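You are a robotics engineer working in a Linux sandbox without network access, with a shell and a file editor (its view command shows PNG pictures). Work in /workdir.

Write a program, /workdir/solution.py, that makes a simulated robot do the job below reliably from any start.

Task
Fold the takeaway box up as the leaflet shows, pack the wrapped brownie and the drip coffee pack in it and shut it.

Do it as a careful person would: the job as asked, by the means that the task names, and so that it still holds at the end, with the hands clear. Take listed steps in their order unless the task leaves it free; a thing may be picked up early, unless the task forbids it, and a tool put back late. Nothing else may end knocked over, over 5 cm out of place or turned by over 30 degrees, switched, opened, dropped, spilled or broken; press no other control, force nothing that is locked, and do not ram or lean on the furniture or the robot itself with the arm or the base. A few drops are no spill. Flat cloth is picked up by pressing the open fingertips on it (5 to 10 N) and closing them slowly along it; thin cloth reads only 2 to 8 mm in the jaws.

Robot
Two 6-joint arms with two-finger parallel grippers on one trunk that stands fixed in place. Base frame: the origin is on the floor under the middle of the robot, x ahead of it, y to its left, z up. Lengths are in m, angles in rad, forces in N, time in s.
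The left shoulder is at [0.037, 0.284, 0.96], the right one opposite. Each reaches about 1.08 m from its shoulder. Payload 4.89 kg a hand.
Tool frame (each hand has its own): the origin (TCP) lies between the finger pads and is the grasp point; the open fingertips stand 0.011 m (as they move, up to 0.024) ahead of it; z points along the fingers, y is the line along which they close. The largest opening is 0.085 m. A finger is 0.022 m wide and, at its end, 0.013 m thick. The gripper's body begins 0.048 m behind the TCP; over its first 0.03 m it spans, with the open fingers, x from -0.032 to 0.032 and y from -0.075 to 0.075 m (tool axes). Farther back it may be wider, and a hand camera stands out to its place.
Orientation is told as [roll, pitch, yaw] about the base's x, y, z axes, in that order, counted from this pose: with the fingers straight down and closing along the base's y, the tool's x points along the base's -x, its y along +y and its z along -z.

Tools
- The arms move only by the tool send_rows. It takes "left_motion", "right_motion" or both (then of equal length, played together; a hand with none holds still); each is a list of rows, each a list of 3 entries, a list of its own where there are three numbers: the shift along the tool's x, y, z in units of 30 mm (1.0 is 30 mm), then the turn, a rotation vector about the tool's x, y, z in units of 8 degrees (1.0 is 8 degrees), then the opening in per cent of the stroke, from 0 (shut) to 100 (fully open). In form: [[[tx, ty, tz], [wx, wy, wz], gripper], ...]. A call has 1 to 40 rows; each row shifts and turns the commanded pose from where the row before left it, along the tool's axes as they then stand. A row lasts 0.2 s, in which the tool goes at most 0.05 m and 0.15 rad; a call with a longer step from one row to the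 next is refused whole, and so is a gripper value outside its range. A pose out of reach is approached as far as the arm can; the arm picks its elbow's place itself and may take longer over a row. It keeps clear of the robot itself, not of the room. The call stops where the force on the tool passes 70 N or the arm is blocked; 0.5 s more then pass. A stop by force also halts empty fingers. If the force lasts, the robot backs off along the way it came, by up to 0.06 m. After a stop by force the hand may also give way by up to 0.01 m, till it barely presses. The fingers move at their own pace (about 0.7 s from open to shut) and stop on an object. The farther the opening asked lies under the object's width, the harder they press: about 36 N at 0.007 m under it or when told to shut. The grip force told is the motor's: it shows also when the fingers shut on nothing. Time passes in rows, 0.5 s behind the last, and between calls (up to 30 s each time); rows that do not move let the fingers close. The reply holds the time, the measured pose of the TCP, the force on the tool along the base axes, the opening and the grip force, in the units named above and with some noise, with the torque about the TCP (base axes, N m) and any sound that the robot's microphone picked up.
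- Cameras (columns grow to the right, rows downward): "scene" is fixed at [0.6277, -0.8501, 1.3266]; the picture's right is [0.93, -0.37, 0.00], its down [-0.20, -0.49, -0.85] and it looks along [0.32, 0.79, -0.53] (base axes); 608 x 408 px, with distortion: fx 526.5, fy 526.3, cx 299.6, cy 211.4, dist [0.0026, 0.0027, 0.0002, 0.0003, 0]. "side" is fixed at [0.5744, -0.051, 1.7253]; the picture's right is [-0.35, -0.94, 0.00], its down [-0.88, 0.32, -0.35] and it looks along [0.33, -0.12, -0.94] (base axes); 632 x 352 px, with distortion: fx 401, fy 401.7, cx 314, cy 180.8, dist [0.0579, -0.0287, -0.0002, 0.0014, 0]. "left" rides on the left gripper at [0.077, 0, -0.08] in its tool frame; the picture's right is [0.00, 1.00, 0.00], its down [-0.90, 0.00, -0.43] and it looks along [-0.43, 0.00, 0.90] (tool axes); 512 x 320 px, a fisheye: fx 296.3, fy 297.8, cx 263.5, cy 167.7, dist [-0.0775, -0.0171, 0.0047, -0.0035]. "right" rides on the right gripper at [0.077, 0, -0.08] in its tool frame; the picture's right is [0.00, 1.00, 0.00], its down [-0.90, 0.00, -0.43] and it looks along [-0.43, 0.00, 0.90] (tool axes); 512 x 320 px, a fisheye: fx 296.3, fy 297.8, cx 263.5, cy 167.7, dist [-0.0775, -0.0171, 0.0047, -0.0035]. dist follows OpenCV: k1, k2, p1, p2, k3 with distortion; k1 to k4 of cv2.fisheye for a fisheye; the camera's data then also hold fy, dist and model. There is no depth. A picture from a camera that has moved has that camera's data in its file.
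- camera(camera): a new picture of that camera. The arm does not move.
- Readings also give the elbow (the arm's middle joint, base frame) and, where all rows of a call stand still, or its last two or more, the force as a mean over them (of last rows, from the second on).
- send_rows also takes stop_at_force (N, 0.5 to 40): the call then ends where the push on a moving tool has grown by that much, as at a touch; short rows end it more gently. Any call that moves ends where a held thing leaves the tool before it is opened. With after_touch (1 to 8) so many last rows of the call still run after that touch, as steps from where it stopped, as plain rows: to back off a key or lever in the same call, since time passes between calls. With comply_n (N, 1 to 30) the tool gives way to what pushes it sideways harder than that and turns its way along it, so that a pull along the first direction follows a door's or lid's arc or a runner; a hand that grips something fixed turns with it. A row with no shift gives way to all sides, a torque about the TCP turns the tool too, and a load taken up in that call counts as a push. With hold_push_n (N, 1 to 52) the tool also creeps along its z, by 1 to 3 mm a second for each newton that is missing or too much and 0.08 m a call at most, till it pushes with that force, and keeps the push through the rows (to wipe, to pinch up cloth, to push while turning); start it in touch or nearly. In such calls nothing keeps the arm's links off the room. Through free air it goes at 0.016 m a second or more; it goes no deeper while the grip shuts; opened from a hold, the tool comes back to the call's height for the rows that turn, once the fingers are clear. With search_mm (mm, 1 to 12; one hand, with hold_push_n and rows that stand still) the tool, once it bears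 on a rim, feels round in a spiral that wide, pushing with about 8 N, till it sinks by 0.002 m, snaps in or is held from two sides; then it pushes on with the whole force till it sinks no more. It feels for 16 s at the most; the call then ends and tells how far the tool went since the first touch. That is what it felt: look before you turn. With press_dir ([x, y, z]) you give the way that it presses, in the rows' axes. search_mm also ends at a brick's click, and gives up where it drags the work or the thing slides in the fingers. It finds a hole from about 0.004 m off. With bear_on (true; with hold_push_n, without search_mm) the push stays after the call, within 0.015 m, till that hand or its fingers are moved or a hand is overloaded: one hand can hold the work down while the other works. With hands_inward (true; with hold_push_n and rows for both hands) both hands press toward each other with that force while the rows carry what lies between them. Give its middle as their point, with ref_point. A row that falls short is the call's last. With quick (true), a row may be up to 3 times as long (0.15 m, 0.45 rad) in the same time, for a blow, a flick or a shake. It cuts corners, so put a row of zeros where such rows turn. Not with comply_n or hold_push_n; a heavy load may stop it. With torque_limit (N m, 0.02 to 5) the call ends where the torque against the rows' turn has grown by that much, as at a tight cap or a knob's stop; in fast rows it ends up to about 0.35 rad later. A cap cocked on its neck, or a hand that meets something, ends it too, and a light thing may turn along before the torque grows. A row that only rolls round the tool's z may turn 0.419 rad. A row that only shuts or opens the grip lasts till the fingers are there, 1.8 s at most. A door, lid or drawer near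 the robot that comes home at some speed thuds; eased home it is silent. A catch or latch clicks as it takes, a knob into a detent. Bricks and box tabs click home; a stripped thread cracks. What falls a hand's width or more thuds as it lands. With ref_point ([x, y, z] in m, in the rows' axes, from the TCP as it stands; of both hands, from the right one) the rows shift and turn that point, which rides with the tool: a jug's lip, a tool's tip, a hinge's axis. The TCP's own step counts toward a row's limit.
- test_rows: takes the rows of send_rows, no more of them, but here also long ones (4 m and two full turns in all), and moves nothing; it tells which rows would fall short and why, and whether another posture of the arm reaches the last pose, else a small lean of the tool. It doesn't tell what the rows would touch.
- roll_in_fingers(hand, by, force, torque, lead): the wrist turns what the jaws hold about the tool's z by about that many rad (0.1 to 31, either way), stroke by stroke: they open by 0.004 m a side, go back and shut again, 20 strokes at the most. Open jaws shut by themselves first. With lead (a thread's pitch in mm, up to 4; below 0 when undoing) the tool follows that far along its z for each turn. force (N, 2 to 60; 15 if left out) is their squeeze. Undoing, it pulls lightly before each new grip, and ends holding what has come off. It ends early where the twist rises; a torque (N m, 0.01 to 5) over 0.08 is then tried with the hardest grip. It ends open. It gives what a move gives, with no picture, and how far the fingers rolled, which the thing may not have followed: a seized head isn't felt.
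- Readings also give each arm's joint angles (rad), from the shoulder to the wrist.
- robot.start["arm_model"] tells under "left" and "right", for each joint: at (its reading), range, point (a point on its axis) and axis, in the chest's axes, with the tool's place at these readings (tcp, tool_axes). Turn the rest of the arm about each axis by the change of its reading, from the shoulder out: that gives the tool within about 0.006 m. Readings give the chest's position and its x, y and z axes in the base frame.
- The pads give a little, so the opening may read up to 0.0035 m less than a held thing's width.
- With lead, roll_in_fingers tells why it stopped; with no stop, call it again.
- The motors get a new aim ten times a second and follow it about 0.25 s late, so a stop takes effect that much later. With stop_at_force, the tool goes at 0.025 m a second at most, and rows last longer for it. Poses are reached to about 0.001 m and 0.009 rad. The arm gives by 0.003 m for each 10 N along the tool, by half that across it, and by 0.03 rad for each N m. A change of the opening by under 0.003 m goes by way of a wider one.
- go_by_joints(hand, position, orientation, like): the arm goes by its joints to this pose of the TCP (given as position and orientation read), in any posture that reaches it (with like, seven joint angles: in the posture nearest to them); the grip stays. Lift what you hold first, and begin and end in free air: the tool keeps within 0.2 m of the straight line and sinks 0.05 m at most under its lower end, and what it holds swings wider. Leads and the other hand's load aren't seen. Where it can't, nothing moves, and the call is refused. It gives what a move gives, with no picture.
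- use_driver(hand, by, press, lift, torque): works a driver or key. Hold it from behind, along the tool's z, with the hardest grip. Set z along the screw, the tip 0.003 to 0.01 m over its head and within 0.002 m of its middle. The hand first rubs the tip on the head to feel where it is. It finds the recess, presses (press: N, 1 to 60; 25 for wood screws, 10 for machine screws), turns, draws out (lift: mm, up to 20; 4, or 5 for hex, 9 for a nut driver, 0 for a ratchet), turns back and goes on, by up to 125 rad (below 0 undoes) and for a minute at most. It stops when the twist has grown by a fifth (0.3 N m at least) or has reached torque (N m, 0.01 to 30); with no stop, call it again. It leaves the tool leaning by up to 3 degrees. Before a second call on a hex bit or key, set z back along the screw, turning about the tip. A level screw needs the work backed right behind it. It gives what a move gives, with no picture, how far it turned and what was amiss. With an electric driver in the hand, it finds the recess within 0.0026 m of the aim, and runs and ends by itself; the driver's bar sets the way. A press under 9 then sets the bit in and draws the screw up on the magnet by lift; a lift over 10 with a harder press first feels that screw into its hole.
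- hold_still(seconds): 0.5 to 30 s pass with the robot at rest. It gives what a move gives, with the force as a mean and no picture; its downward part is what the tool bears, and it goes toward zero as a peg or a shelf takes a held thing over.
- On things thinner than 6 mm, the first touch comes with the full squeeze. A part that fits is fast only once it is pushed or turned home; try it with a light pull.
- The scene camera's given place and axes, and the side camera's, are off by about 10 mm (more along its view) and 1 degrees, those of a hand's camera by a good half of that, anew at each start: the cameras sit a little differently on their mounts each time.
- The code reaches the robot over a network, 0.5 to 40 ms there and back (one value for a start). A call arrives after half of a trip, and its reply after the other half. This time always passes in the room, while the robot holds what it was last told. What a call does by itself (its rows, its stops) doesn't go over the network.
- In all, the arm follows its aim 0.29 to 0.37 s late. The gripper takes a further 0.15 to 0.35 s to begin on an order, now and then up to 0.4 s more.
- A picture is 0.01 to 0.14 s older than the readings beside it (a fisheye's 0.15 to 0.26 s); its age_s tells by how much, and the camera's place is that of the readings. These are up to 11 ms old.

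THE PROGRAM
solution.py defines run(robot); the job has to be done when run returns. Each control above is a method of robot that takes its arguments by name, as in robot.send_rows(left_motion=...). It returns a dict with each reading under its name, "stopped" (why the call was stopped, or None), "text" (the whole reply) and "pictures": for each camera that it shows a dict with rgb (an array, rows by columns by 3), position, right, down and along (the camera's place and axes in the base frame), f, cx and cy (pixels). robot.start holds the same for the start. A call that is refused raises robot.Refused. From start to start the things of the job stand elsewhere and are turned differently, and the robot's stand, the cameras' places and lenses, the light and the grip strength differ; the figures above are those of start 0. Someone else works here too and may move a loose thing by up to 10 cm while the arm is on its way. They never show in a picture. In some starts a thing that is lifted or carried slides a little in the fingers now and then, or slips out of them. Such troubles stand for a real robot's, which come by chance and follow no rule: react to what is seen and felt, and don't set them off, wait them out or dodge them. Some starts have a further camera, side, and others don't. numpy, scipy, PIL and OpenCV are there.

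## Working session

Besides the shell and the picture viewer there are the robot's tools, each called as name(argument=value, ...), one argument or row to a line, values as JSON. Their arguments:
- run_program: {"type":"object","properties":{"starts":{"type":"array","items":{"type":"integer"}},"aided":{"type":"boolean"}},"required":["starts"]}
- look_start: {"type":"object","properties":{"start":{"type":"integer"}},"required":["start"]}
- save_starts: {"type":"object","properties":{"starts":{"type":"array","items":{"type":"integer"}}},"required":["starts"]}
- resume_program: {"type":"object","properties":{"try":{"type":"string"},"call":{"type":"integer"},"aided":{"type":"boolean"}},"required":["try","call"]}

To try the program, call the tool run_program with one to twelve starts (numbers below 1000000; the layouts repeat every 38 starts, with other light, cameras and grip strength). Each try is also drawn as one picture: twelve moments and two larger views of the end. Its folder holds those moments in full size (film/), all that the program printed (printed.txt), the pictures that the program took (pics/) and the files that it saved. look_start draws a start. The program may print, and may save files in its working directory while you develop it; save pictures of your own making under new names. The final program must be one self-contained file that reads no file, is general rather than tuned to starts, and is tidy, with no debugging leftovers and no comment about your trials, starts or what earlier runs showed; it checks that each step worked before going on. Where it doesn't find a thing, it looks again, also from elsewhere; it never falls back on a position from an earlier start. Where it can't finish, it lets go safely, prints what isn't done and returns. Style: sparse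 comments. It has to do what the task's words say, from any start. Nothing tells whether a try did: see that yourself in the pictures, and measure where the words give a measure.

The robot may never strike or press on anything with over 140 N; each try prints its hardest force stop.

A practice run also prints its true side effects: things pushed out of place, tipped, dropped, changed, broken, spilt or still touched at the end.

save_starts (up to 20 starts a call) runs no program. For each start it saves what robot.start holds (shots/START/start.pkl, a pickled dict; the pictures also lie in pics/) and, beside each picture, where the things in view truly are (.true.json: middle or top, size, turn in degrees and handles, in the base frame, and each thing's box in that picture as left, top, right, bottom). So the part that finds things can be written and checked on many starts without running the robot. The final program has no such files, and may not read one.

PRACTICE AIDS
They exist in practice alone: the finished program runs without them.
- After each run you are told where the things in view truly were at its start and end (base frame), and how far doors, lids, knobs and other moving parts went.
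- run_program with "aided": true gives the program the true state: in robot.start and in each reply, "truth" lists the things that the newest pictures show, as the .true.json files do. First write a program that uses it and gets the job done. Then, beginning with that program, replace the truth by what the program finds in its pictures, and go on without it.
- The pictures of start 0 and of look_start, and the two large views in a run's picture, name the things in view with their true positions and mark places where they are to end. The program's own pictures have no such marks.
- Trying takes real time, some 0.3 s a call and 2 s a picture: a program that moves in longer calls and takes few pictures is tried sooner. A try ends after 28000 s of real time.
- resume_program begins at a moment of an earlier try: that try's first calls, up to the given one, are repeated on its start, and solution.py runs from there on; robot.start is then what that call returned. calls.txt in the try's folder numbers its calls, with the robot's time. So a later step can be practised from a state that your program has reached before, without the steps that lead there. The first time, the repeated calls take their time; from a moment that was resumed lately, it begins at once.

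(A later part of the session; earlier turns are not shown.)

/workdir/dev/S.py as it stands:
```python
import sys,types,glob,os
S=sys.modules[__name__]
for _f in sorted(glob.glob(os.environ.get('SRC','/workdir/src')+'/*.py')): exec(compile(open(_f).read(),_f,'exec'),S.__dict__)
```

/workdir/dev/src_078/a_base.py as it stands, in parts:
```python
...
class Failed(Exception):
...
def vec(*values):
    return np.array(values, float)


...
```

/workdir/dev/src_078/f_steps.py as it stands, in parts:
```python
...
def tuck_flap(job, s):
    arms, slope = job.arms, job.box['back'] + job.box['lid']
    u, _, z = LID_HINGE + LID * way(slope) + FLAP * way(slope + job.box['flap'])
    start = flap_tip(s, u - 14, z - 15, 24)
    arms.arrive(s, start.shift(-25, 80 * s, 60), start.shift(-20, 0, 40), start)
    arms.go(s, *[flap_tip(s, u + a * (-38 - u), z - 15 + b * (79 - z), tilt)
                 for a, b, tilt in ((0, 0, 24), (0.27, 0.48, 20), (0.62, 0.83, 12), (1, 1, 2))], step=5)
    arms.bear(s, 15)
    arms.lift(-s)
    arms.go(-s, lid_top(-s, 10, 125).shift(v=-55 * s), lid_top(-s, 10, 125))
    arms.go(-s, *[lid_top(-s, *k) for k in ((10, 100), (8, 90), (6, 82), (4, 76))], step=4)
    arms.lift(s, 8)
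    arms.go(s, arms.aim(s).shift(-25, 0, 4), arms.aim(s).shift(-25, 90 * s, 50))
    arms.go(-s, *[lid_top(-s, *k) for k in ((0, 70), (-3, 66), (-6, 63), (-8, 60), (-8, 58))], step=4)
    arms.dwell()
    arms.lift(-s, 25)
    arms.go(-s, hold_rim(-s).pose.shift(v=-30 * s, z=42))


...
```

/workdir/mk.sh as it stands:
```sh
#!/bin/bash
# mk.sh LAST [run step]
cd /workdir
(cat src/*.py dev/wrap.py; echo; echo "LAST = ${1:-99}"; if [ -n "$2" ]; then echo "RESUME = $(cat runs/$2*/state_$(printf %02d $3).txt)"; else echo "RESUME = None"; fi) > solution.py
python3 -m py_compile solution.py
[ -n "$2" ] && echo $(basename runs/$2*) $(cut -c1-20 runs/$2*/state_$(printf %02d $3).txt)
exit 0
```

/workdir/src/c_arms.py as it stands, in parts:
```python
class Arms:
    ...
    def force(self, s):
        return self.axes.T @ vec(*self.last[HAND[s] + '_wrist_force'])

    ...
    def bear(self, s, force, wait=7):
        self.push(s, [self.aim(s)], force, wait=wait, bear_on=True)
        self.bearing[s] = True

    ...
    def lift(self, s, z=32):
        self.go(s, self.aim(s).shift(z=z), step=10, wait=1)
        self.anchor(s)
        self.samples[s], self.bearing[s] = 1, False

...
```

```bash
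cd /workdir && cat src/e_job.py dev/dry.py
```

```text
CREASES = [key for key in PANELS if key != 'floor']
EDGE_MARGIN = 25
MOUNT_SPREADS = {(camera, i): spread for camera in HAND.values() for i, spread in enumerate((5, 5, 5, 0.6, 0.6, 0.6, 0.5))}
VIEWS = ((-100, 210, 250), (-150, 230, 330), (-20, 270, 300))


def table_edge(pictures, box):
    """A frame on the table's near edge, in front of the box, with its x pointing into the table."""
    grid = ground((box['x'], box['y']), 450, box['z'], 5)
    votes = vec(*[sample(picture.pale, picture.project(grid)) for picture in pictures])
    wood = cv2.morphologyEx(np.uint8((votes.min(0) < -0.5) & (votes.max(0) < 0.5)), cv2.MORPH_OPEN, np.ones((3, 3)))
    _, labels, stats, _ = cv2.connectedComponentsWithStats(wood)
    points = grid[labels == 1 + stats[1:, cv2.CC_STAT_AREA].argmax()] - placing(box)[1]
    gap, yaw = min((-(points @ heading(yaw)).min(), yaw) for yaw in range(-70, 71))
    return dict(zip('xyz', placing(box)[1] - gap * heading(yaw)), yaw=yaw)


class Job:
    """Keeps what is known of the box, the packs and the table, and the cameras' corrections."""

    def __init__(self, robot):
        self.robot, self.arms = robot, Arms(robot)
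        self.mounts, self.items, self.box, self.table = {}, {}, {}, {}
        self.level, self.locks, self.gaps = 0, {}, dict.fromkeys(SIZES, GRIP_GAP)

    def picture(self, camera, reply=None):
        data = (reply or self.robot.camera(camera=camera))['pictures'][camera]
        return Picture(camera, data, self.mounts, {s: self.arms.measured(s) for s in HAND}, self.table if self.box else None)

    def settle(self, box):
        self.box = box
        self.arms.axes, self.arms.origin = placing(box | {'z': box['z'] + self.level})

    def find_blank(self, pictures, centre, heights):
        grids = [ground(centre, 560, z, 8) for z in heights]
        return search([(picture, picture.pale) for picture in pictures], box_shape, dict.fromkeys(CREASES, 0), grids, range(0, 360, 10))

    def strain(self, s, pose):
        pose = self.arms.world(pose)
        return strain(s, pose.p, pose.R[:, 2], self.table)

    def vantage(self, s, eye, target, spin=0):
        """The camera's pose, drawn toward the table's edge as far as the arm needs it."""
        inward = self.arms.axes.T @ heading(self.table['yaw'])
        poses = [camera_pose(eye - back * inward, target, spin, 85) for back in range(0, 241, 30)]
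        return min(poses, key=lambda pose: max(self.strain(s, pose), 0.3))

    def easiest(self, s, poses, *others):
        """The first of the poses that is within easy reach and clear of the other hand's poses."""
        def arm(s, pose):
            return s, self.arms.world(pose).p, self.arms.axes @ pose.R[:, 2]
        return min(poses, key=lambda pose: max(self.strain(s, pose) + max(
            crowding(arm(s, pose), arm(-s, other)) for other in (self.arms.aim(-s), *others)), 0.3))

    def view(self, s, eye=VIEWS[0]):
        yaw = self.table['yaw'] - self.box['yaw']
        spin = yaw if abs(yaw) > 55 else 0
        return self.easiest(s, [self.vantage(s, turn(Z, spin) @ ((vec(*eye) + shift) * (1, s, 1)), (30, 20 * s, 20), spin)
                                for shift in ((0, 0, 0), (0, 40, 0), (60, 30, 0), (0, 80, 0), (90, 70, 0))])

    def park(self, s, *others):
        spin = self.table['yaw'] - self.box['yaw']
        poses = [Pose(turn(Z, spin) @ (u, v * s, 180), lean(spin=spin), 85) for v in (270, 340, 420) for u in (-90, 0, 90)]
        self.arms.go(s, self.easiest(s, poses, *others))

    def stereo(self, eye, target, spin=0):
        """Pictures from both hands, mirrored but for the spin."""
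        shift = spin / 2 * V
        self.arms.move({s: [self.vantage(s, vec(*eye) * (1, s, 1) + shift - 110 * heading(spin),
                                         vec(*target) * (1, s, 1) + shift, spin)] for s in HAND}, wait=2)
        return [self.picture(camera) for camera in HAND.values()]

    def survey(self):
        """Finds the blank and the table's edge, and calibrates the hands' cameras on the blank."""
        arms, start = self.arms, self.robot.start
        pictures = [self.picture(camera, start) for camera in start['pictures']]
        for attempt in range(4):
            score, box = self.find_blank(pictures, (750, 0), range(600, 901, 20))
            if score > 0.6:
                self.table = table_edge(pictures, box)
                arms.axes, arms.origin = placing(self.table)[0], placing(box)[1] + 68 * heading(box['yaw'])
                pictures = self.stereo((-80, 200, 330), (-10, 110, 0))
                for spin in (55, -55):
                    pictures += self.stereo((-30, 115, 250), (-20, 100, 0), spin)
                pictures += self.stereo((-60, 210, 250), (-40, 20, 0))
                box = self.find_blank(pictures, arms.origin, box['z'] + np.arange(-30, 31, 10))[1]
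                box, shares = refine(pictures, box_shape, box, {'x': 20, 'y': 20, 'z': 20, 'yaw': 8} | MOUNT_SPREADS, (25, 16, 10, 6, 4, 3))
                if min(shares) > 0.55:
                    self.mounts = {key: box.pop(key) for key in MOUNT_SPREADS}
                    self.table = table_edge(pictures, box)
                    self.settle(box | {'yaw': wrap(box['yaw'])})
                    for name in SIZES:
                        self.spot(name, pictures, arms.origin, 560)
                    return
            arms.axes, arms.origin = np.eye(3), np.zeros(3)
            arms.move({s: [Pose(vec(480, 200 * s - 80, 1000), lean(-20, spin=30 * (attempt - 1)), 85)] for s in HAND}, wait=2)
            pictures = [self.picture(camera) for camera in start['pictures']]
        raise Failed('the blank was not found')

    def fit_box(self, pictures, box, doubtful):
        for key in doubtful:
            box = scan(pictures, box_shape, box, {key: [box[key], *range(-60 if key == 'lid' or 'ear' in key else 0, 125, 6)]}, 4)
        spreads = {'x': 6, 'y': 6, 'yaw': 3} | {key: 8 for key in CREASES if box[key]}
        box, shares = refine(pictures, box_shape, box, spreads)
        return min(shares), box

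    def refind_box(self, pictures, box):
        for step, count in ((24, 8), (8, 3)):
            box = scan(pictures, box_shape, box, {key: box[key] + step * np.arange(-count, count + 1) for key in 'xy'})
            box = scan(pictures, box_shape, box, {'yaw': box['yaw'] + step / 3 * np.arange(-count, count + 1)})
        return box

    def look(self, s, expected=None):
        """Measures the box's place and creases with a free hand; expected holds the creases just worked on."""
        expected, pictures = expected or {}, []
        for eye in VIEWS:
            self.arms.go(s, self.view(s, eye), wait=2)
            pictures.append(self.picture(HAND[s]))
            guess = self.box | expected
            share, box = self.fit_box(pictures, guess, expected)
            if share < 0.55:
                share, box = max((share, box), self.fit_box(pictures, self.refind_box(pictures, guess), expected), key=lambda fit: fit[0])
            if share > 0.45:
                self.settle(self.box | {key: box[key] for key in ('x', 'y', 'yaw', *expected)})
                for name in self.items:
                    self.spot(name, pictures, placing(self.items[name])[1], 170)
                return box
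        raise Failed('the box was not recognised')

    def confirm(self, s, folds):
        """Checks that each crease rests within its tolerance of the angle expected; those with none are hard to see."""
        self.box |= {key: angle for key, (angle, tolerance) in folds.items() if not tolerance}
        box = self.look(s, {key: angle for key, (angle, tolerance) in folds.items() if tolerance})
        if any(abs(box[key] - angle) > tolerance for key, (angle, tolerance) in folds.items() if tolerance):
            raise Failed('a fold does not stand as it should')

    def spot(self, name, pictures, centre, radius):
        """Looks for a pack on the board and notes its place if it is seen."""
        pictures, layers = [picture.for_packs() for picture in pictures], []
        for picture in pictures:
            green = picture.near_green() * (1 if name == 'coffee' else -1)
            layers.append((picture, np.minimum(picture.pale, green) * picture.known * (1 - picture.outline(box_shape(self.box)))))
        z = self.box['z']
        score, item = search(layers, item_shape, {'size': SIZES[name]}, [ground(centre, radius, z + 11, 4)], range(0, 180, 10))
        if score < 0.45:
            return False
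        item, shares = refine(pictures, item_shape, item | {'z': z}, {'x': 10, 'y': 10, 'yaw': 10}, (10, 6, 4, 3))
        seen = min(score, 0.85) + max(shares) > 1.15
        if seen:
            self.items[name] = item
        return seen

    def seek(self, s, name):
        """Finds a pack from above where it was last seen, else anywhere around the box."""
        arms = self.arms
        places = [arms.axes.T @ (placing(self.items[name])[1] - arms.origin)] if name in self.items else []
        for place in places + [vec(170, 240 * s, 0), vec(30, 300 * s, 0)]:
            view = self.vantage(s, place + (-170, 0, 270), place)
            self.park(-s, view)
            arms.go(s, view, wait=2)
            if self.spot(name, [self.picture(HAND[s])], arms.origin + arms.axes @ place, 300):
                return True
        return False

    def free(self, s):
        if self.arms.bearing[s]:
            self.arms.let_go(s)
            self.look(s)

    def clear_hands(self):
        for s in sorted(HAND, key=self.arms.bearing.get):
            self.free(s)
            self.park(s)

    def withdraw(self):
        """Lets go with both hands, the holding one last, and takes them away from the box."""
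        arms = self.arms
        for s in sorted(HAND, key=arms.bearing.get):
            arms.anchor(s)
            with suppress(Failed, self.robot.Refused):
                if self.box and arms.pose(s).height() < 140:
                    arms.let_go(s)
                    arms.go(s, arms.aim(s).shift(v=60 * s, z=max(150 - arms.aim(s).height(), 0)))
            with suppress(Failed, self.robot.Refused):
                if self.box:
                    self.park(s)
            arms.bearing[s] = False

    def pinch(self, s, low, high, what, gap=0):
        if not low < self.arms.grip(s, gap) < high:
            raise Failed(what + ' was missed')

    def holds(self, s, hold):
        arms = self.arms
        return arms.bearing[s] and arms.gripping(s) == hold.pinch and np.linalg.norm((arms.pose(s).p - hold.pose.p)[:2]) < 8

    def hold(self, s, hold):
        """Holds the box with one hand and checks that with the other."""
        if self.holds(s, hold):
            return
        if self.arms.bearing[s]:
            self.arms.let_go(s)
        self.free(-s)
        (self.take_wall if hold.pinch else self.press)(s, hold)

    def press(self, s, hold):
        arms, pose = self.arms, hold.pose
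        via = [pose.shift(*shift) for shift in hold.via]
        for _ in range(4):
            far = np.linalg.norm(arms.aim(s).p - pose.p) > 130
            arms.arrive(s, *[pose.shift(z=90)] * int(far), *via, pose.shift(z=8), pose)
            touched = arms.touch(s, pose.height() - 16)
            error = arms.pose(s).height() - pose.height() + 9.2
            if touched and abs(error) < 4:
                arms.bear(s, hold.force)
                arms.relax(s, hold.force)
                self.look(-s)
                if np.linalg.norm((arms.pose(s).p - pose.p)[:2]) < 4:
                    self.level += error * (pose.height() < 20)
                    return self.settle(self.box)
            arms.lift(s, 70)
            self.look(-s)
        raise Failed('the box could not be held down')

    def take_wall(self, s, hold):
        arms = self.arms
        arms.arrive(s, hold.pose.back(110), hold.pose.back(60))
        if not arms.go(s, hold.pose, step=5, stop_at_force=6):
            raise Failed('the side wall was missed')
        self.pinch(s, 7.5, 12, 'the side wall')
        arms.bear(s, hold.force, 3)
        self.look(-s)


"""Kinematic dry run in the world frame with the real steps and stationing."""
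import sys,time; sys.path[:0]=['/workdir','/workdir/dev']
import S, tools
from S import *
class Mock:
    class Refused(Exception): pass
    def __init__(m):
        m.P={s:Pose(vec(600,260*s,1050),lean(),85) for s in HAND}; m.log=[]; m.tag=''; m.held={s:False for s in HAND}; m.start=m.rep(); m.t=0; m.calls=0
    def rep(m,stop=None):
        r=dict(stopped=stop,text='click')
        for s,h in HAND.items():
            p=m.P[s]; r.update({h+'_position':p.p/1e3,h+'_orientation':Rotation.from_matrix(p.R@UPRIGHT.T).as_euler('xyz'),h+'_opening':max(p.gap,9.7*m.held[s])/1e3,h+'_wrist_force':[0,0,0],h+'_grasp_force':3*m.held[s]})
        return r
    def hold_still(m,seconds): m.t+=seconds; return m.rep()
    def send_rows(m,left_motion=None,right_motion=None,**kw):
        rows={s:r for s,r in ((1,left_motion),(-1,right_motion)) if r}; m.t+=.6; m.calls+=1
        f=sys._getframe(1)
        while f.f_code.co_name in ('move','go','arrive','touch','grip','lift','push','bear','roll'): f=f.f_back
        for i in range(len(next(iter(rows.values())))):
            m.t+=.2
            for s,r in rows.items():
                p=m.P[s]; m.P[s]=Pose(p.p+p.R@np.array(r[i][0])*30,p.R@Rotation.from_rotvec(np.array(r[i][1])*np.radians(8)).as_matrix(),r[i][2]*.85)
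                if m.P[s].gap>p.gap+3: m.held[s]=False
            m.log.append((m.tag,dict(m.P),tuple(rows),f'{f.f_code.co_name}:{f.f_lineno}'))
        return m.rep()
class DJ(Job):
    def look(j,s,exp=None): j.box|=exp or {}; j.arms.go(s,j.view(s),wait=2); return j.box
    def pinch(j,s,lo,hi,what,gap=0): j.arms.grip(s,gap); j.robot.held[s]=True; j.arms.last=j.robot.rep()
    def picture(j,*a): return None
    def spot(j,*a): return True
def touch(self,s,z,force=3): self.go(s,self.aim(s).at_height(z+6.8 if z!=5 else 5),step=3); return z!=5
Arms.touch=touch
_grip=Arms.grip
def grip(self,s,gap,wait=4):
    _grip(self,s,gap,wait)
    if gap==43 and wait==7: self.robot.held[s]=True; self.last=self.robot.rep()
    return self.gap(s)
Arms.grip=grip
def lift_edge(arms,s,edge,inward,force,angles):
    start=edge(0,-9).shift(z=6); arms.go(s,start.shift(z=110),start.shift(z=30),start,*[edge(a,3) for a in (0,8,20,*angles)],step=15)
S.lift_edge=lift_edge
def packed(job,s,name): job.arms.go(s,item_place(s,143,30)); job.park(s); return True
S.packed=packed
_shove,_carry=S.shove,S.carry
def shove(job,s,name,fault):
    a,b=best_shove(job,s,name,fault); _shove(job,s,name,fault)
    d=job.arms.axes@(b.p-a.p); d-=10*unit(d); job.items[name]['x']+=d[0]; job.items[name]['y']+=d[1]
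    job.notes.append(f"shove {name[:3]} {np.round(d[:2]).astype(int).tolist()}")
def carry(j,route):
    _carry(j,route); ax,o=placing(j.table); j.notes.append(f"{j.robot.tag[:16]}:{np.round((placing(j.box)[1]-o)@ax).astype(int)[:2].tolist()},{j.box['yaw']-j.table['yaw']:.0f}{'W' if any(j.arms.bearing.values()) else 'T'}")
S.shove,S.carry=shove,carry
def skeleton2(s,points,tool):
    base=SHOULDER*(1,s,1); wrist=points-242*tool-base
    bearing=np.arctan2(wrist[...,1],wrist[...,0])+s*np.arcsin(133/np.maximum(np.hypot(wrist[...,0],wrist[...,1]),133))
    side=np.stack([-np.sin(bearing),np.cos(bearing),0*bearing],-1); link=unit(np.cross(tool,side)); inw=-s*side
    end=wrist-99.7*link-133*inw; span=np.linalg.norm(end,axis=-1,keepdims=True); along=(span**2+425**2-392**2)/(2*span)
    elbow=unit(end)*along+np.cross(unit(end),side)*np.sqrt(np.maximum(425**2-along**2,0))
    segs={'upper':(138*inw,elbow+138*inw,45),'elbow':(elbow-10*inw,elbow+160*inw,60),'fore':(elbow+7*inw,end+7*inw,40),'w1':(end-15*inw,end+133*inw,42),'w2':(end+133*inw-15*link,wrist,42),'hand':(wrist-15*tool,wrist+160*tool,42)}
    return {k:(np.linspace(a,b,9)+base,r) for k,(a,b,r) in segs.items()}
def clearance(L,R):
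    return {(a,b):np.linalg.norm(A[:,None]-B[None],axis=-1).min((0,1))-ra-rb for a,(A,ra) in L.items() for b,(B,rb) in R.items() if (a,b)!=('hand','hand')}
def layout(n):
    T=tools.truth(n); b=T['takeaway box']; yaw=45 if n in (1,4) else 0; c=np.array(b['centre'])*1e3
    O=c-138*heading(yaw) if yaw else vec(662 if n in (0,13,16,19,25,31,33) else 612,c[1],748)
    items={k:dict(x=t['centre'][0]*1e3,y=t['centre'][1]*1e3,z=748,yaw=t['yaw'],size=SIZES[k]) for k in SIZES for name,t in T.items() if k in name}
    return dict(x=O[0],y=O[1],z=748,yaw=yaw),dict(x=c[0],y=c[1],z=748,yaw=wrap(b['yaw']+90)),items
def world(n,last=99):
    m=Mock(); j=DJ(m); j.table,b,j.items=layout(n); j.settle(dict.fromkeys(CREASES,0)|b); j.notes=[]
    for s in HAND: m.P[s]=j.arms.aims[s]=(lambda P:Pose(turn(Z,j.table['yaw'])@P.p+j.arms.origin+68*heading(b['yaw']),turn(Z,j.table['yaw'])@P.R,85))(camera_pose(vec(-170,210*s,250),(-40,20*s,0)))
    j.arms.last=m.rep()
    for i,st in enumerate(STEPS[:last]):
        m.tag=st.words
        try:
            if i: do_step(j,i,False)
        except Failed as e:
            import traceback
            j.notes.append(f'\n   FAILED {st.words}: {e} '+' '.join(f'{f.name}:{f.lineno}' for f in traceback.extract_tb(e.__traceback__)[2:])); break
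    return m,j
if __name__=='__main__':
  for n in map(int,sys.argv[1:]):
    t=time.time(); m,j=world(n); L=m.log
    print('start',n,f'{time.time()-t:.0f}s calls {m.calls} sim {m.t:.0f}',' | '.join(j.notes))
    if not L: continue
    W={s:(vec(*[x[1][s].p for x in L]),vec(*[x[1][s].R[:,2] for x in L])) for s in HAND}
    st=np.max([S.strain(s,*W[s],j.table) for s in HAND],0); c=clearance(*[skeleton2(s,*W[s]) for s in HAND]); cl=np.min(list(c.values()),0); seen={}
    for i,x in enumerate(L):
        if st[i]>1.5 or cl[i]<25:
            o=seen.setdefault((x[0],x[3],x[2]),[0,999,None]); o[0]=max(o[0],st[i])
            if cl[i]<o[1]: o[1:]=cl[i],min(c,key=lambda k:c[k][i])
    for k,o in seen.items(): print('    ',*k,f'strain {o[0]:.1f} clear {o[1]:.0f}',o[2])
```

```bash
cd /workdir && cat src/d_poses.py && grep -n "tuck_flap" runs/082_start27/log.txt | cut -c1-260 && grep -n "tuck_flap\|square_box" runs/082_start26/log.txt | cut -c1-260
```

```text
LID_HINGE = vec(43, 0, 59.8)
LID, FLAP, WING_LEAD = 84.5, 51.5, 12
FINGERTIPS = vec(*[(a * x, b * y, z) for a in (1, -1) for b in (1, -1) for x, y, z in ((11, 6.35, 0), (9, 13, -4))])
ONE_FINGER = vec(*[(a * x, y, z) for a in (1, -1) for x, y, z in ((11, -3, 0), (11, 3.35, 0), (9, 10, -4))])


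class Hold(NamedTuple):
    """A press on the card 9 mm under the pose, reached by the shifts in via, or a pinch on a wall."""
    pose: Pose
    force: float
    via: tuple = ()
    pinch: bool = False


HOLD_FRONT = Hold(tip_at((-33, -20, 12), lean(-30), 85, x=11), 40, ((0, 0, 60),))
HOLD_REAR = Hold(tip_at((36, 70, 12), lean(), 85, x=-11), 40, ((-30, 0, 20), (-20, 0, 0)))


def hold_side(s):
    return Hold(tip_at((0, 80 * s, 12), lean(), 85), 35)


def hold_wall(s):
    return Hold(tip_at((-8, 84.7 * s, 23), lean(-12), 9.7).opened(30), 12, pinch=True)


def hold_rim(s):
    return Hold(tip_at((0, 89.5 * s, 69.3), lean(0, 25 * s, -90 * s), x=-2.7), 30, ((0, 50 * s, 72),))


def tab_grip(s):
    """The open fingers stand over the two cut edges at the end of a flat side."""
    return tip_at((0, 198 * s, 12), lean(spin=-90 * s), 85)


def tips_on(point, normal, R):
    return tip_at(point - normal * (FINGERTIPS @ R.T @ normal).min(), R)


def finger_on(s, point, normal, R):
    return point - normal * (ONE_FINGER * (1, -s, 1) @ R.T @ normal).min()


def camera_pose(eye, target, spin=0, gap=0):
    along = unit(vec(*target) - eye)
    right = unit(heading(90 + spin) - along * (heading(90 + spin) @ along))
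    R = turn(right, 25.5) @ frame(along, right)
    return Pose(vec(*eye) - R @ vec(77, 0, -80), R, gap)


def lid_axes(back, lid):
    return vec(44, 0, HALF) + 58 * way(back), way(back + lid), way(back + lid + 90)


def wing_edge(s, back, lid, press=0, tilt=20, up=0, v=97):
    hinge, along, inner = lid_axes(back, lid)
    point = hinge + (77 - (v - 78) * 0.327 - press) * along + s * v * V - HALF * inner
    return tip_at(point, turn(Z, 18 * s) @ lean(0, tilt * s), x=11, y=0 if up else 6.35 * s, up=up)


def lid_pinch(back, slope, gap=0, sink=1):
    hinge, along, inner = lid_axes(back, slope - back)
    R = frame(V - along, inner)
    return Pose(hinge + 62 * along - 50 * V - sink * Z, R, gap).back(24)


def front_edge(a, press=0, tilt=0, up=0):
    point = vec(-44, -50, HALF) + (58.3 - press) * way(180 - a) + HALF * way(270 - a)
    return tip_at(point, lean(-tilt), x=-11, up=up)


def front_face(s, a, tilt=45):
    R = lean(-min(tilt, np.interp(a, (60, 100, 150), (45, 35, 20))), s * np.interp(a, (60, 120), (0, 18)))
    point = vec(-44, 50 * s, HALF) + np.interp(a, (40, 90, 150), (50, 42, 44)) * way(180 - a) + HALF * way(270 - a)
    return tips_on(point, way(270 - a), R)


def between_walls(s, u, z):
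    return tip_at((u, 58 * s, z), lean(0, 18 * s))


def ear_face(k, s, a, wall=90):
    """k is +1 for an ear of the back wall and -1 for one of the front wall."""
    up, inner = vec(k * cos(wall), 0, sin(wall)), vec(-k * sin(wall), 0, cos(wall))
    e = max(a, -4)
    along, normal = cos(e) * s * V + sin(e) * inner, sin(e) * s * V - cos(e) * inner
    swing = 40 * vec(k * (sin(e) - sin(a)), s * (cos(a) - cos(e)), 0)
    R = turn(Z, -k * s * np.interp(a, (-30, 0, 60), (4, 12, 0))) @ lean(
        -k * np.interp(a, (60, 130), (0, 6)), s * np.interp(a, (-20, 0, 60, 130), (53, 51, 44, 28)))
    point = vec(44 * k, 85 * s, HALF) + 10 * up + np.interp(a, (0, 90), (30, 27)) * along + HALF * normal + swing
    return tips_on(point, normal, R).at_height(np.interp(a, (-50, -5, 30, 60, 100, 120, 150), (10, 5.5, 8, 13, 19, 19, 13)))


def side_point(s, outer, top, inner, reach):
    """A point on the outside of the side's inner wall, and the normal there."""
    def along(a):
        return vec(0, s * cos(a), sin(a))
    normal = along(outer + top + inner - 90)
    hinge = vec(0, 88 * s, HALF) + 58.3 * along(outer) + 6.7 * along(outer + top)
    return hinge + reach * along(outer + top + inner) + HALF * normal, normal


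def side_edge(s, inner, press=0):
    return tip_at(side_point(s, 0, 0, inner, 59 - press)[0], lean(spin=-90 * s), x=-11)


def side_flat(s, outer, inner, lap=14):
    point = side_point(s, outer, 0, inner, 59)[0] + (0, s * lap * np.tan(np.radians(max(outer + inner - 90, 0))), -lap)
    return tip_at(point, lean(spin=-90 * s), x=-11)


def side_face(s, outer, top, inner, reach, tilt, gap):
    R = lean(0, s * tilt)
    return tip_at(finger_on(s, *side_point(s, outer, top, inner, reach), R), R, gap, y=-s * (gap / 2 + 3))


def side_pinch(s, gap, z, tilt):
    width = max(gap, 9.7)
    return tip_at((0, s * (90.5 if gap else 89.5), z), lean(0, s * tilt), width, y=s * width / 2).opened(gap)


def flap_pinch(s, slope, a, gap=0):
    along = way(slope + a)
    R = frame(-cos(30) * s * V - sin(30) * along, -s * way(slope + a + 90))
    return Pose(LID_HINGE + LID * way(slope) + 24 * along + 48 * s * V, R, gap).back(24)


def wing_pinch(s, slope, a, gap=0):
    inner = way(slope + 90)
    along = s * cos(a) * V + sin(a) * inner
    R = frame(-cos(30) * along - sin(30) * way(slope), sin(a) * V - s * cos(a) * inner)
    return Pose(LID_HINGE + 46 * way(slope) + 77 * s * V + 20 * along, R, gap).back(24)


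def wing_face(s, slope, a, gap=45):
    """With no gap given, the second finger backs the lid."""
    inner, R = way(slope + 90), wing_pinch(s, slope, WING_LEAD).R
    normal, crease = s * sin(a) * V - cos(a) * inner, LID_HINGE + 50 * way(slope) + 77 * s * V
    point = finger_on(s, crease + 35 * (s * cos(a) * V + sin(a) * inner) + HALF * normal, normal, R)
    if gap is None:
        gap = s * (crease - point) @ R[:, 1] - 1
    return tip_at(point, R, gap, y=-s * (gap / 2 + 3))


def lid_back(s, slope):
    R = lean(0, 25 * s)
    if slope < 90:
        return tip_at(LID_HINGE + (LID + HALF) * way(slope) + 10 * s * V, R, x=11, up=18)
    return tips_on(LID_HINGE + 68 * way(slope) + HALF * way(slope - 90) + 16 * s * V, way(slope - 90), R)


def flap_tip(s, u, z, tilt):
    pose = tip_at((0, 32 * s, 0), lean(tilt, 18 * s)).at_height(z)
    corner = pose.p + pose.R @ vec(-11, 0, 24)
    contact = corner + pose.R[:, 2] * (z + 8 - corner[2]) / pose.R[2, 2]
    return pose.shift(u=u - contact[0])


def lid_top(s, u, z):
    return tip_at((u, 35 * s, 0), lean(0, 25 * s, -90 * s)).at_height(z)


def back_face(s, u):
    return tip_at((u, 0, 0), lean(0, 22 * s), x=11).at_height(45)


379:428 t=836 tuck_flap:1133<do_step:1503<attempt:1511 l p=[-1,103,79] h=52.5 g=0.1/13.3 F=[-2,4,29] r* p=[-83,-39,129] h=102.3 g=0.2/19.0 F=[-1,0,0] tL=83,wL=91,oL=90,iL=96,eFL=90,flap=53,eBL=90,wR=94,lid=40,front=89,tR=84,back=91  
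380:429 t=837 tuck_flap:1133<do_step:1503<attempt:1511 l p=[-1,103,79] h=52.5 g=0.1/13.0 F=[0,4,29] r* p=[-82,-40,129] h=102.3 g=0.2/18.8 F=[1,0,0] tL=83,wL=91,oL=90,iL=96,eFL=90,flap=53,eBL=90,wR=94,lid=40,front=89,tR=84,back=91  
381:430 t=840 tuck_flap:1134<do_step:1503<attempt:1511 l p=[-1,103,79] h=52.4 g=0.1/12.7 F=[2,3,28] r* p=[-48,-40,89] h=64.3 g=0.2/13.2 F=[-3,2,1] tL=83,wL=91,oL=90,flap=108,iL=96,eFL=90,eBL=90,wR=94,front=89,tR=84,lid=37,eFR=89  
382:431 t=842 push:453<bear:456<tuck_flap:1136 l p=[-1,103,79] h=52.4 g=0.1/12.8 F=[1,2,29] r* p=[-48,-41,83] h=57.8 g=0.2/13.5 F=[-5,1,15] tL=83,wL=91,flap=110,oL=90,iL=96,eFL=90,eBL=90,wR=94,front=90,tR=84,eFR=89,lid=41  
383:432 t=844 lift:467<tuck_flap:1137<do_step:1503 l* p=[-4,101,96] h=69.5 g=0.1/18.4 F=[0,-1,0] r p=[-47,-41,83] h=58.1 g=0.2/13.4 F=[-4,0,16] wL=91,tL=83,flap=110,wR=94,front=91,oL=90,iL=96,tR=84,eFL=90,eFR=89,eBL=89,lid=41  
384:433 t=846 tuck_flap:1138<do_step:1503<attempt:1511 l* p=[8,46,151] h=124.9 g=0.1/18.8 F=[-1,1,0] r p=[-47,-41,83] h=58.1 g=0.2/13.4 F=[-3,1,15] flap=110,wR=94,front=91,tR=84,eFR=89,lid=42,wL=91,iR=95,oR=90,tL=83,eBR=89,back=90  
385:434 t=849 tuck_flap:1139<do_step:1503<attempt:1511 l* p=[5,46,103] h=76.8 g=0.1/18.6 F=[0,-1,2] r p=[-47,-41,83] h=58.0 g=0.2/19.5 F=[-2,1,14] flap=96,lid=79,tL=83,wL=91,front=91,tR=84,wR=94,eFR=89,iL=96,iR=95,oL=90,eBL=89  
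386:435 t=850 lift:467<tuck_flap:1140<do_step:1503 l p=[5,46,103] h=76.5 g=0.1/18.6 F=[0,0,3] r* p=[-47,-41,84] h=59.4 g=0.2/18.5 F=[1,0,3] flap=96,lid=80,tL=83,wL=91,front=91,tR=84,wR=94,eFR=89,iL=96,iR=95,oL=90,eBL=89  
387:436 t=852 tuck_flap:1141<do_step:1503<attempt:1511 l p=[5,46,102] h=76.0 g=0.1/18.3 F=[1,1,2] r* p=[-73,-130,135] h=109.6 g=0.2/18.2 F=[0,0,1] lid=80,tL=83,wL=91,flap=93,iL=96,oL=90,eBL=89,eFL=89,back=84,front=86,tR=84,eFR=89  
388:437 t=854 tuck_flap:1142<do_step:1503<attempt:1511 l* p=[-7,47,85] h=58.5 g=0.1/19.2 F=[1,-1,2] r p=[-73,-130,135] h=109.5 g=0.2/19.0 F=[0,0,0] tL=83,lid=94,wL=91,iL=96,oL=90,eFL=89,eBL=89,flap=85,front=86,back=88,tR=84,eFR=89  
389:438 t=862 dwell:485<tuck_flap:1143<do_step:1503 l p=[-7,47,84] h=58.2 g=0.1/18.4 F=[0,0,2] r p=[-73,-130,135] h=109.5 g=0.2/19.0 F=[0,1,0] tL=83,lid=94,wL=91,iL=96,oL=90,eFL=89,eBL=89,flap=85,front=86,back=89,tR=84,eFR=89  
390:439 t=864 lift:467<tuck_flap:1144<do_step:1503 l* p=[-6,46,109] h=82.5 g=0.1/18.4 F=[0,0,0] r p=[-73,-130,134] h=109.4 g=0.2/19.2 F=[0,0,0] tL=83,lid=94,wL=91,iL=96,oL=90,eFL=89,eBL=89,flap=85,front=86,back=89,tR=84,eFR=89  
391:440 t=865 tuck_flap:1145<do_step:1503<attempt:1511 l* p=[0,130,132] h=105.7 g=0.1/19.0 F=[0,-1,0] r p=[-73,-130,134] h=109.4 g=0.2/19.3 F=[0,0,0] tL=83,wL=91,oL=90,iL=96,tR=84,eBL=89,eFL=89,eFR=89,oR=90,iR=95,wR=94,lid=94  
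357:402 t=826 tuck_flap:1133<do_step:1503<attempt:1511 l p=[1,102,79] h=52.5 g=0.1/32.9 F=[0,0,29] r* p=[-90,-39,124] h=97.2 g=0.0/34.9 F=[0,1,0] wL=92,tL=91,oL=90,iL=88,eFL=89,eBL=89,flap=54,wR=92,lid=46,front=90,tR=84,eFR=89  
358:403 t=827 tuck_flap:1133<do_step:1503<attempt:1511 l p=[1,102,79] h=52.5 g=0.1/32.7 F=[1,0,29] r* p=[-90,-39,124] h=97.3 g=0.0/35.0 F=[1,0,1] wL=92,tL=91,oL=90,iL=88,eFL=89,eBL=89,flap=54,wR=92,lid=46,front=90,tR=84,eFR=89  
359:404 t=831 tuck_flap:1134<do_step:1503<attempt:1511 l p=[2,102,79] h=52.2 g=0.1/33.2 F=[1,2,29] r* p=[-50,-40,90] h=65.0 g=0.0/32.9 F=[-4,-3,0] wL=92,tL=91,oL=90,flap=102,iL=88,eFL=89,eBL=89,wR=92,front=91,tR=84,eFR=89,lid=42  
360:405 t=833 push:453<bear:456<tuck_flap:1136 l p=[2,101,78] h=51.7 g=0.1/32.6 F=[-1,-2,28] r* p=[-49,-40,67] h=41.9 g=0.0/34.7 F=[-3,-1,1] tL=91,wL=92,flap=102,oL=90,front=91,iL=88,eFL=89,eBL=89,eFR=89,wR=92,tR=84,iR=95  
361:406 t=835 lift:467<tuck_flap:1137<do_step:1503 l* p=[-1,102,96] h=70.1 g=0.1/32.3 F=[1,0,0] r p=[-48,-40,51] h=25.6 g=0.0/34.5 F=[0,-1,1] tL=91,wL=92,front=91,flap=75,oL=90,iL=88,eFL=89,eBL=89,eFR=89,wR=92,lid=66,iR=95  
362:407 t=836 tuck_flap:1138<do_step:1503<attempt:1511 l* p=[9,44,150] h=124.1 g=0.1/31.7 F=[0,-1,0] r p=[-48,-40,51] h=25.6 g=0.0/35.1 F=[0,0,0] front=91,flap=74,eFR=89,lid=66,wR=92,wL=92,iR=95,tR=84,tL=91,oR=90,eBR=89,iL=88  
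363:408 t=840 tuck_flap:1139<do_step:1503<attempt:1511 l* p=[5,45,103] h=77.1 g=0.1/31.7 F=[0,-1,2] r p=[-48,-40,50] h=25.3 g=0.0/35.0 F=[-1,1,0] flap=61,front=91,lid=77,tL=91,wL=92,iL=88,oL=90,eFL=89,eBL=89,eFR=89,wR=92,back=89  
364:409 t=841 lift:467<tuck_flap:1140<do_step:1503 l p=[5,45,103] h=76.8 g=0.1/31.8 F=[0,0,2] r* p=[-48,-39,59] h=33.6 g=0.0/34.3 F=[-2,-1,-1] flap=60,front=91,lid=77,tL=91,wL=92,iL=88,eFL=89,oL=90,eBL=89,eFR=89,back=89,wR=92  
365:410 t=843 tuck_flap:1141<do_step:1503<attempt:1511 l p=[5,45,103] h=76.8 g=0.1/31.9 F=[0,0,1] r* p=[-72,-130,109] h=83.7 g=0.0/35.0 F=[0,0,0] lid=77,tL=91,wL=92,flap=58,iL=88,eFL=89,oL=90,front=91,eBL=89,back=90,wR=92,tR=84  
366:411 t=845 tuck_flap:1142<do_step:1503<attempt:1511 l* p=[-6,44,90] h=63.2 g=0.1/32.7 F=[4,0,13] r p=[-72,-130,109] h=83.8 g=0.0/34.5 F=[0,0,0] tL=91,lid=86,wL=92,iL=88,eFL=89,oL=90,flap=44,front=91,eBL=89,back=91,wR=92,tR=84  
367:412 t=854 dwell:485<tuck_flap:1143<do_step:1503 l p=[-6,44,89] h=62.8 g=0.1/32.5 F=[2,0,12] r p=[-72,-130,109] h=83.8 g=0.0/34.9 F=[0,0,1] tL=91,lid=86,wL=92,iL=88,eFL=89,oL=90,flap=39,front=91,eBL=89,back=91,wR=92,tR=84  
368:413 t=855 lift:467<tuck_flap:1144<do_step:1503 l* p=[-7,44,109] h=82.2 g=0.1/31.9 F=[1,0,1] r p=[-72,-130,109] h=83.7 g=0.0/34.3 F=[0,0,0] lid=72,tL=91,wL=92,flap=46,iL=88,eFL=89,oL=90,front=91,eBL=89,back=91,wR=92,eFR=89  
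369:414 t=856 tuck_flap:1145<do_step:1503<attempt:1511 l* p=[0,133,130] h=104.0 g=0.1/32.2 F=[-1,1,0] r p=[-73,-129,109] h=83.6 g=0.0/34.5 F=[1,0,0] wL=92,tL=91,oL=90,iL=88,eBL=89,eFL=89,flap=46,lid=52,eFR=89,wR=92,tR=84,front=91  
382:431 t=884 tuck_flap:1133<do_step:1503<attempt:1511 l p=[-2,103,79] h=53.1 g=0.0/32.5 F=[1,1,30] r* p=[-94,-39,115] h=88.0 g=0.0/34.4 F=[0,0,1] tL=91,wL=92,oL=90,iL=88,eFL=90,flap=46,eBL=90,lid=52,front=91,wR=92,tR=84,eFR=89  
383:432 t=884 tuck_flap:1133<do_step:1503<attempt:1511 l p=[-2,103,79] h=53.1 g=0.0/32.5 F=[1,1,30] r* p=[-94,-39,114] h=87.2 g=0.0/34.6 F=[0,0,0] tL=91,wL=92,oL=90,iL=88,eFL=90,flap=46,eBL=90,lid=52,front=91,wR=92,tR=84,eFR=89  
384:433 t=888 tuck_flap:1134<do_step:1503<attempt:1511 l p=[-2,103,79] h=53.0 g=0.0/33.1 F=[2,1,30] r* p=[-49,-39,89] h=64.0 g=0.0/33.2 F=[-1,0,0] tL=91,wL=92,flap=98,oL=90,iL=88,eFL=90,eBL=90,wR=92,front=91,tR=84,eFR=89,lid=51  
385:434 t=890 push:453<bear:456<tuck_flap:1136 l p=[-2,103,79] h=53.1 g=0.0/33.6 F=[2,0,30] r* p=[-49,-39,83] h=57.8 g=0.0/32.5 F=[-9,0,17] tL=91,wL=92,flap=99,oL=90,iL=88,eFL=90,eBL=90,front=91,wR=92,tR=84,eFR=89,lid=54  
386:435 t=891 lift:467<tuck_flap:1137<do_step:1503 l* p=[-3,103,97] h=70.7 g=0.0/27.2 F=[0,0,0] r p=[-48,-39,83] h=57.9 g=0.0/32.6 F=[-5,0,14] wL=92,tL=91,flap=98,front=91,oL=90,iL=88,wR=92,tR=84,eFL=89,eFR=89,eBL=90,lid=54  
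387:436 t=893 tuck_flap:1138<do_step:1503<attempt:1511 l* p=[9,47,150] h=123.7 g=0.0/27.2 F=[0,0,0] r p=[-48,-39,83] h=58.0 g=0.0/33.1 F=[-4,1,15] flap=98,front=91,wR=92,tR=84,eFR=89,lid=54,wL=92,iR=95,oR=90,tL=91,eBR=89,back=82  
388:437 t=897 tuck_flap:1139<do_step:1503<attempt:1511 l* p=[3,44,104] h=77.2 g=0.0/27.2 F=[1,0,2] r p=[-48,-39,83] h=57.8 g=0.0/34.8 F=[-4,1,15] flap=93,lid=82,tL=91,wL=92,front=91,tR=84,wR=92,eFR=89,iL=88,iR=95,oL=90,eBL=90  
389:438 t=898 lift:467<tuck_flap:1140<do_step:1503 l p=[3,44,103] h=76.7 g=0.0/27.0 F=[0,0,2] r* p=[-47,-39,84] h=59.2 g=0.0/34.9 F=[1,0,2] flap=93,lid=83,tL=91,wL=92,front=91,tR=84,wR=92,eFR=89,iL=88,iR=95,oL=90,eBL=90  
390:439 t=899 tuck_flap:1141<do_step:1503<attempt:1511 l p=[3,44,103] h=76.6 g=0.0/26.7 F=[0,1,1] r* p=[-73,-128,135] h=109.7 g=0.0/34.3 F=[-1,-1,0] lid=83,tL=91,wL=92,flap=93,iL=88,oL=90,eBL=90,eFL=89,front=91,back=82,tR=84,eFR=89  
391:440 t=902 tuck_flap:1142<do_step:1503<attempt:1511 l* p=[-9,45,85] h=58.8 g=0.0/32.8 F=[1,0,2] r p=[-72,-129,135] h=109.6 g=0.0/34.2 F=[-1,-1,1] tL=91,lid=99,wL=92,iL=88,oL=90,eFL=89,flap=79,eBL=90,front=91,back=82,tR=84,eFR=89  
392:441 t=910 dwell:485<tuck_flap:1143<do_step:1503 l p=[-9,45,85] h=58.6 g=0.0/27.7 F=[0,0,1] r p=[-72,-129,135] h=109.5 g=0.0/34.6 F=[1,0,1] tL=91,lid=100,wL=92,iL=88,oL=90,eFL=89,flap=79,eBL=90,front=91,back=82,tR=84,eFR=89  
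393:442 t=912 lift:467<tuck_flap:1144<do_step:1503 l* p=[-7,45,109] h=82.9 g=0.0/26.8 F=[0,0,0] r p=[-72,-129,135] h=109.5 g=0.0/34.7 F=[0,-1,0] tL=91,lid=100,wL=92,iL=88,oL=90,eFL=89,flap=79,eBL=90,front=91,back=82,tR=84,eFR=89  
394:443 t=913 tuck_flap:1145<do_step:1503<attempt:1511 l* p=[-1,131,132] h=105.7 g=0.0/27.3 F=[0,0,0] r p=[-72,-129,135] h=109.5 g=0.0/34.6 F=[-1,0,0] tL=91,wL=92,oL=90,iL=88,eBL=90,tR=84,eFL=89,eFR=89,oR=90,iR=95,wR=92,lid=100  
402:453 t=927 square_box:1150<do_step:1503<attempt:1511 l p=[-1,103,79] h=52.7 g=0.0/32.7 F=[-1,1,31] r* p=[81,-8,69] h=44.8 g=0.0/30.8 F=[0,1,0] tL=91,back=82,oL=90,wL=92,iL=88,eFL=90,eBL=90,lid=99,eBR=89,wR=92,tR=84  
403:454 t=929 square_box:1152<do_step:1503<attempt:1511 l p=[-1,103,79] h=52.7 g=0.0/33.2 F=[0,1,30] r* p=[65,-9,70] h=45.3 g=0.0/32.7 F=[1,1,0] tL=91,back=83,oL=90,wL=92,iL=88,lid=99,eFL=90,eBL=90,wR=92,eBR=89,tR=84  
404:455 t=930 square_box:1152<do_step:1503<attempt:1511 l p=[-1,102,79] h=52.6 g=0.0/33.0 F=[0,0,30] r* p=[60,-9,69] h=44.7 g=0.0/32.5 F=[2,-1,0] tL=91,back=88,wL=92,oL=90,iL=88,lid=94,eFL=90,eBL=90,wR=92,eBR=89,tR=84  
405:456 t=931 square_box:1152<do_step:1503<attempt:1511 l p=[-1,103,79] h=52.5 g=0.0/32.5 F=[0,2,31] r* p=[57,-9,70] h=45.4 g=0.0/32.4 F=[3,0,-1] tL=91,back=90,wL=92,oL=90,iL=88,lid=91,eFL=90,eBL=90,wR=92,eBR=89,tR=84  
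406:457 t=932 square_box:1152<do_step:1503<attempt:1511 l p=[-1,103,79] h=52.6 g=0.0/33.0 F=[-1,2,30] r* p=[56,-9,70] h=45.6 g=0.0/33.1 F=[4,-2,0] tL=91,back=91,wL=92,oL=90,iL=88,lid=90,eFL=90,eBL=90,wR=92,eBR=89,tR=84  
407:458 t=932 square_box:1152<do_step:1503<attempt:1511 l p=[-1,103,79] h=52.6 g=0.0/33.1 F=[-1,2,30] r* p=[55,-9,70] h=45.8 g=0.0/32.6 F=[6,-2,-1] tL=91,back=91,wL=92,oL=90,iL=88,lid=90,eFL=90,eBL=90,eBR=89,wR=92,tR=84  
408:459 t=937 dwell:485<square_box:1155<do_step:1503 l p=[-1,103,79] h=52.6 g=0.0/32.7 F=[-2,2,31] r p=[54,-9,70] h=45.3 g=0.0/32.4 F=[2,-1,1] tL=91,back=91,wL=92,oL=90,iL=88,lid=90,eFL=90,eBL=90,eBR=89,wR=92,tR=84  
409:460 t=938 square_box:1156<do_step:1503<attempt:1511 l p=[-1,102,79] h=52.6 g=0.0/32.5 F=[0,1,31] r* p=[72,-9,69] h=44.7 g=0.0/30.8 F=[0,0,0] tL=91,wL=92,back=91,oL=90,iL=88,eFL=90,eBL=90,lid=90,eBR=89,wR=92,tR=84  
410:461 t=940 square_box:1157<do_step:1503<attempt:1511 l p=[-1,102,79] h=52.6 g=0.0/33.1 F=[-1,2,29] r* p=[73,-9,131] h=106.2 g=0.0/30.7 F=[0,-1,0] tL=91,wL=92,oL=90,iL=88,eFL=90,eBL=90,lid=90,back=91,flap=90,front=89,tR=84,wR=92  
411:462 t=942 lift:467<square_box:1158<do_step:1503 l* p=[-3,103,96] h=69.5 g=0.0/27.0 F=[0,0,0] r p=[74,-9,130] h=105.5 g=0.0/30.8 F=[0,0,0] tL=91,wL=92,oL=90,iL=88,eFL=90,eBL=89,lid=90,back=91,flap=90,front=89,tR=84  
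412:463 t=944 park:752<square_box:1159<do_step:1503 l* p=[41,281,181] h=169.8 g=85.2/0.0 F=[-1,0,0] r p=[74,-9,130] h=105.6 g=0.0/30.2 F=[1,0,-2] lid=90,back=91,tR=84,wR=92,tL=91,eBR=89,wL=92,iR=95,eBL=89,oR=90,iL=88  
```

```bash
cd /workdir && cp -r src dev/src_082 && python3 - <<'E'
p='src/f_steps.py'; t=open(p).read()
t=t.replace("""    arms.bear(s, 15)
    arms.lift(-s)
""","""    arms.bear(s, 15)
    if arms.force(s)[2] < 7:
        arms.lift(s, 60)
        raise Failed('the front rim was missed')
    arms.lift(-s)
""").replace("    arms.lift(s, 8)\n","    arms.lift(s, 13)\n")
open(p,'w').write(t)
p='dev/dry.py'; t=open(p).read()
t=t.replace("Arms.touch=touch\n","Arms.touch=touch\nArms.force=lambda self,s: vec(0,0,15*self.bearing[s])\n")
open(p,'w').write(t)
E
cat dev/S.py; export OMP_NUM_THREADS=1; time (seq 0 37 | xargs -P 2 -n 19 python3 dev/dry.py > /tmp/dry.txt); grep -c "^start" /tmp/dry.txt; grep FAILED /tmp/dry.txt; ./mk.sh
```

```text
import sys,types,glob,os
S=sys.modules[__name__]
for _f in sorted(glob.glob(os.environ.get('SRC','/workdir/src')+'/*.py')): exec(compile(open(_f).read(),_f,'exec'),S.__dict__)
38
real	1m42.728s
user	3m16.182s
sys	0m5.134s
```

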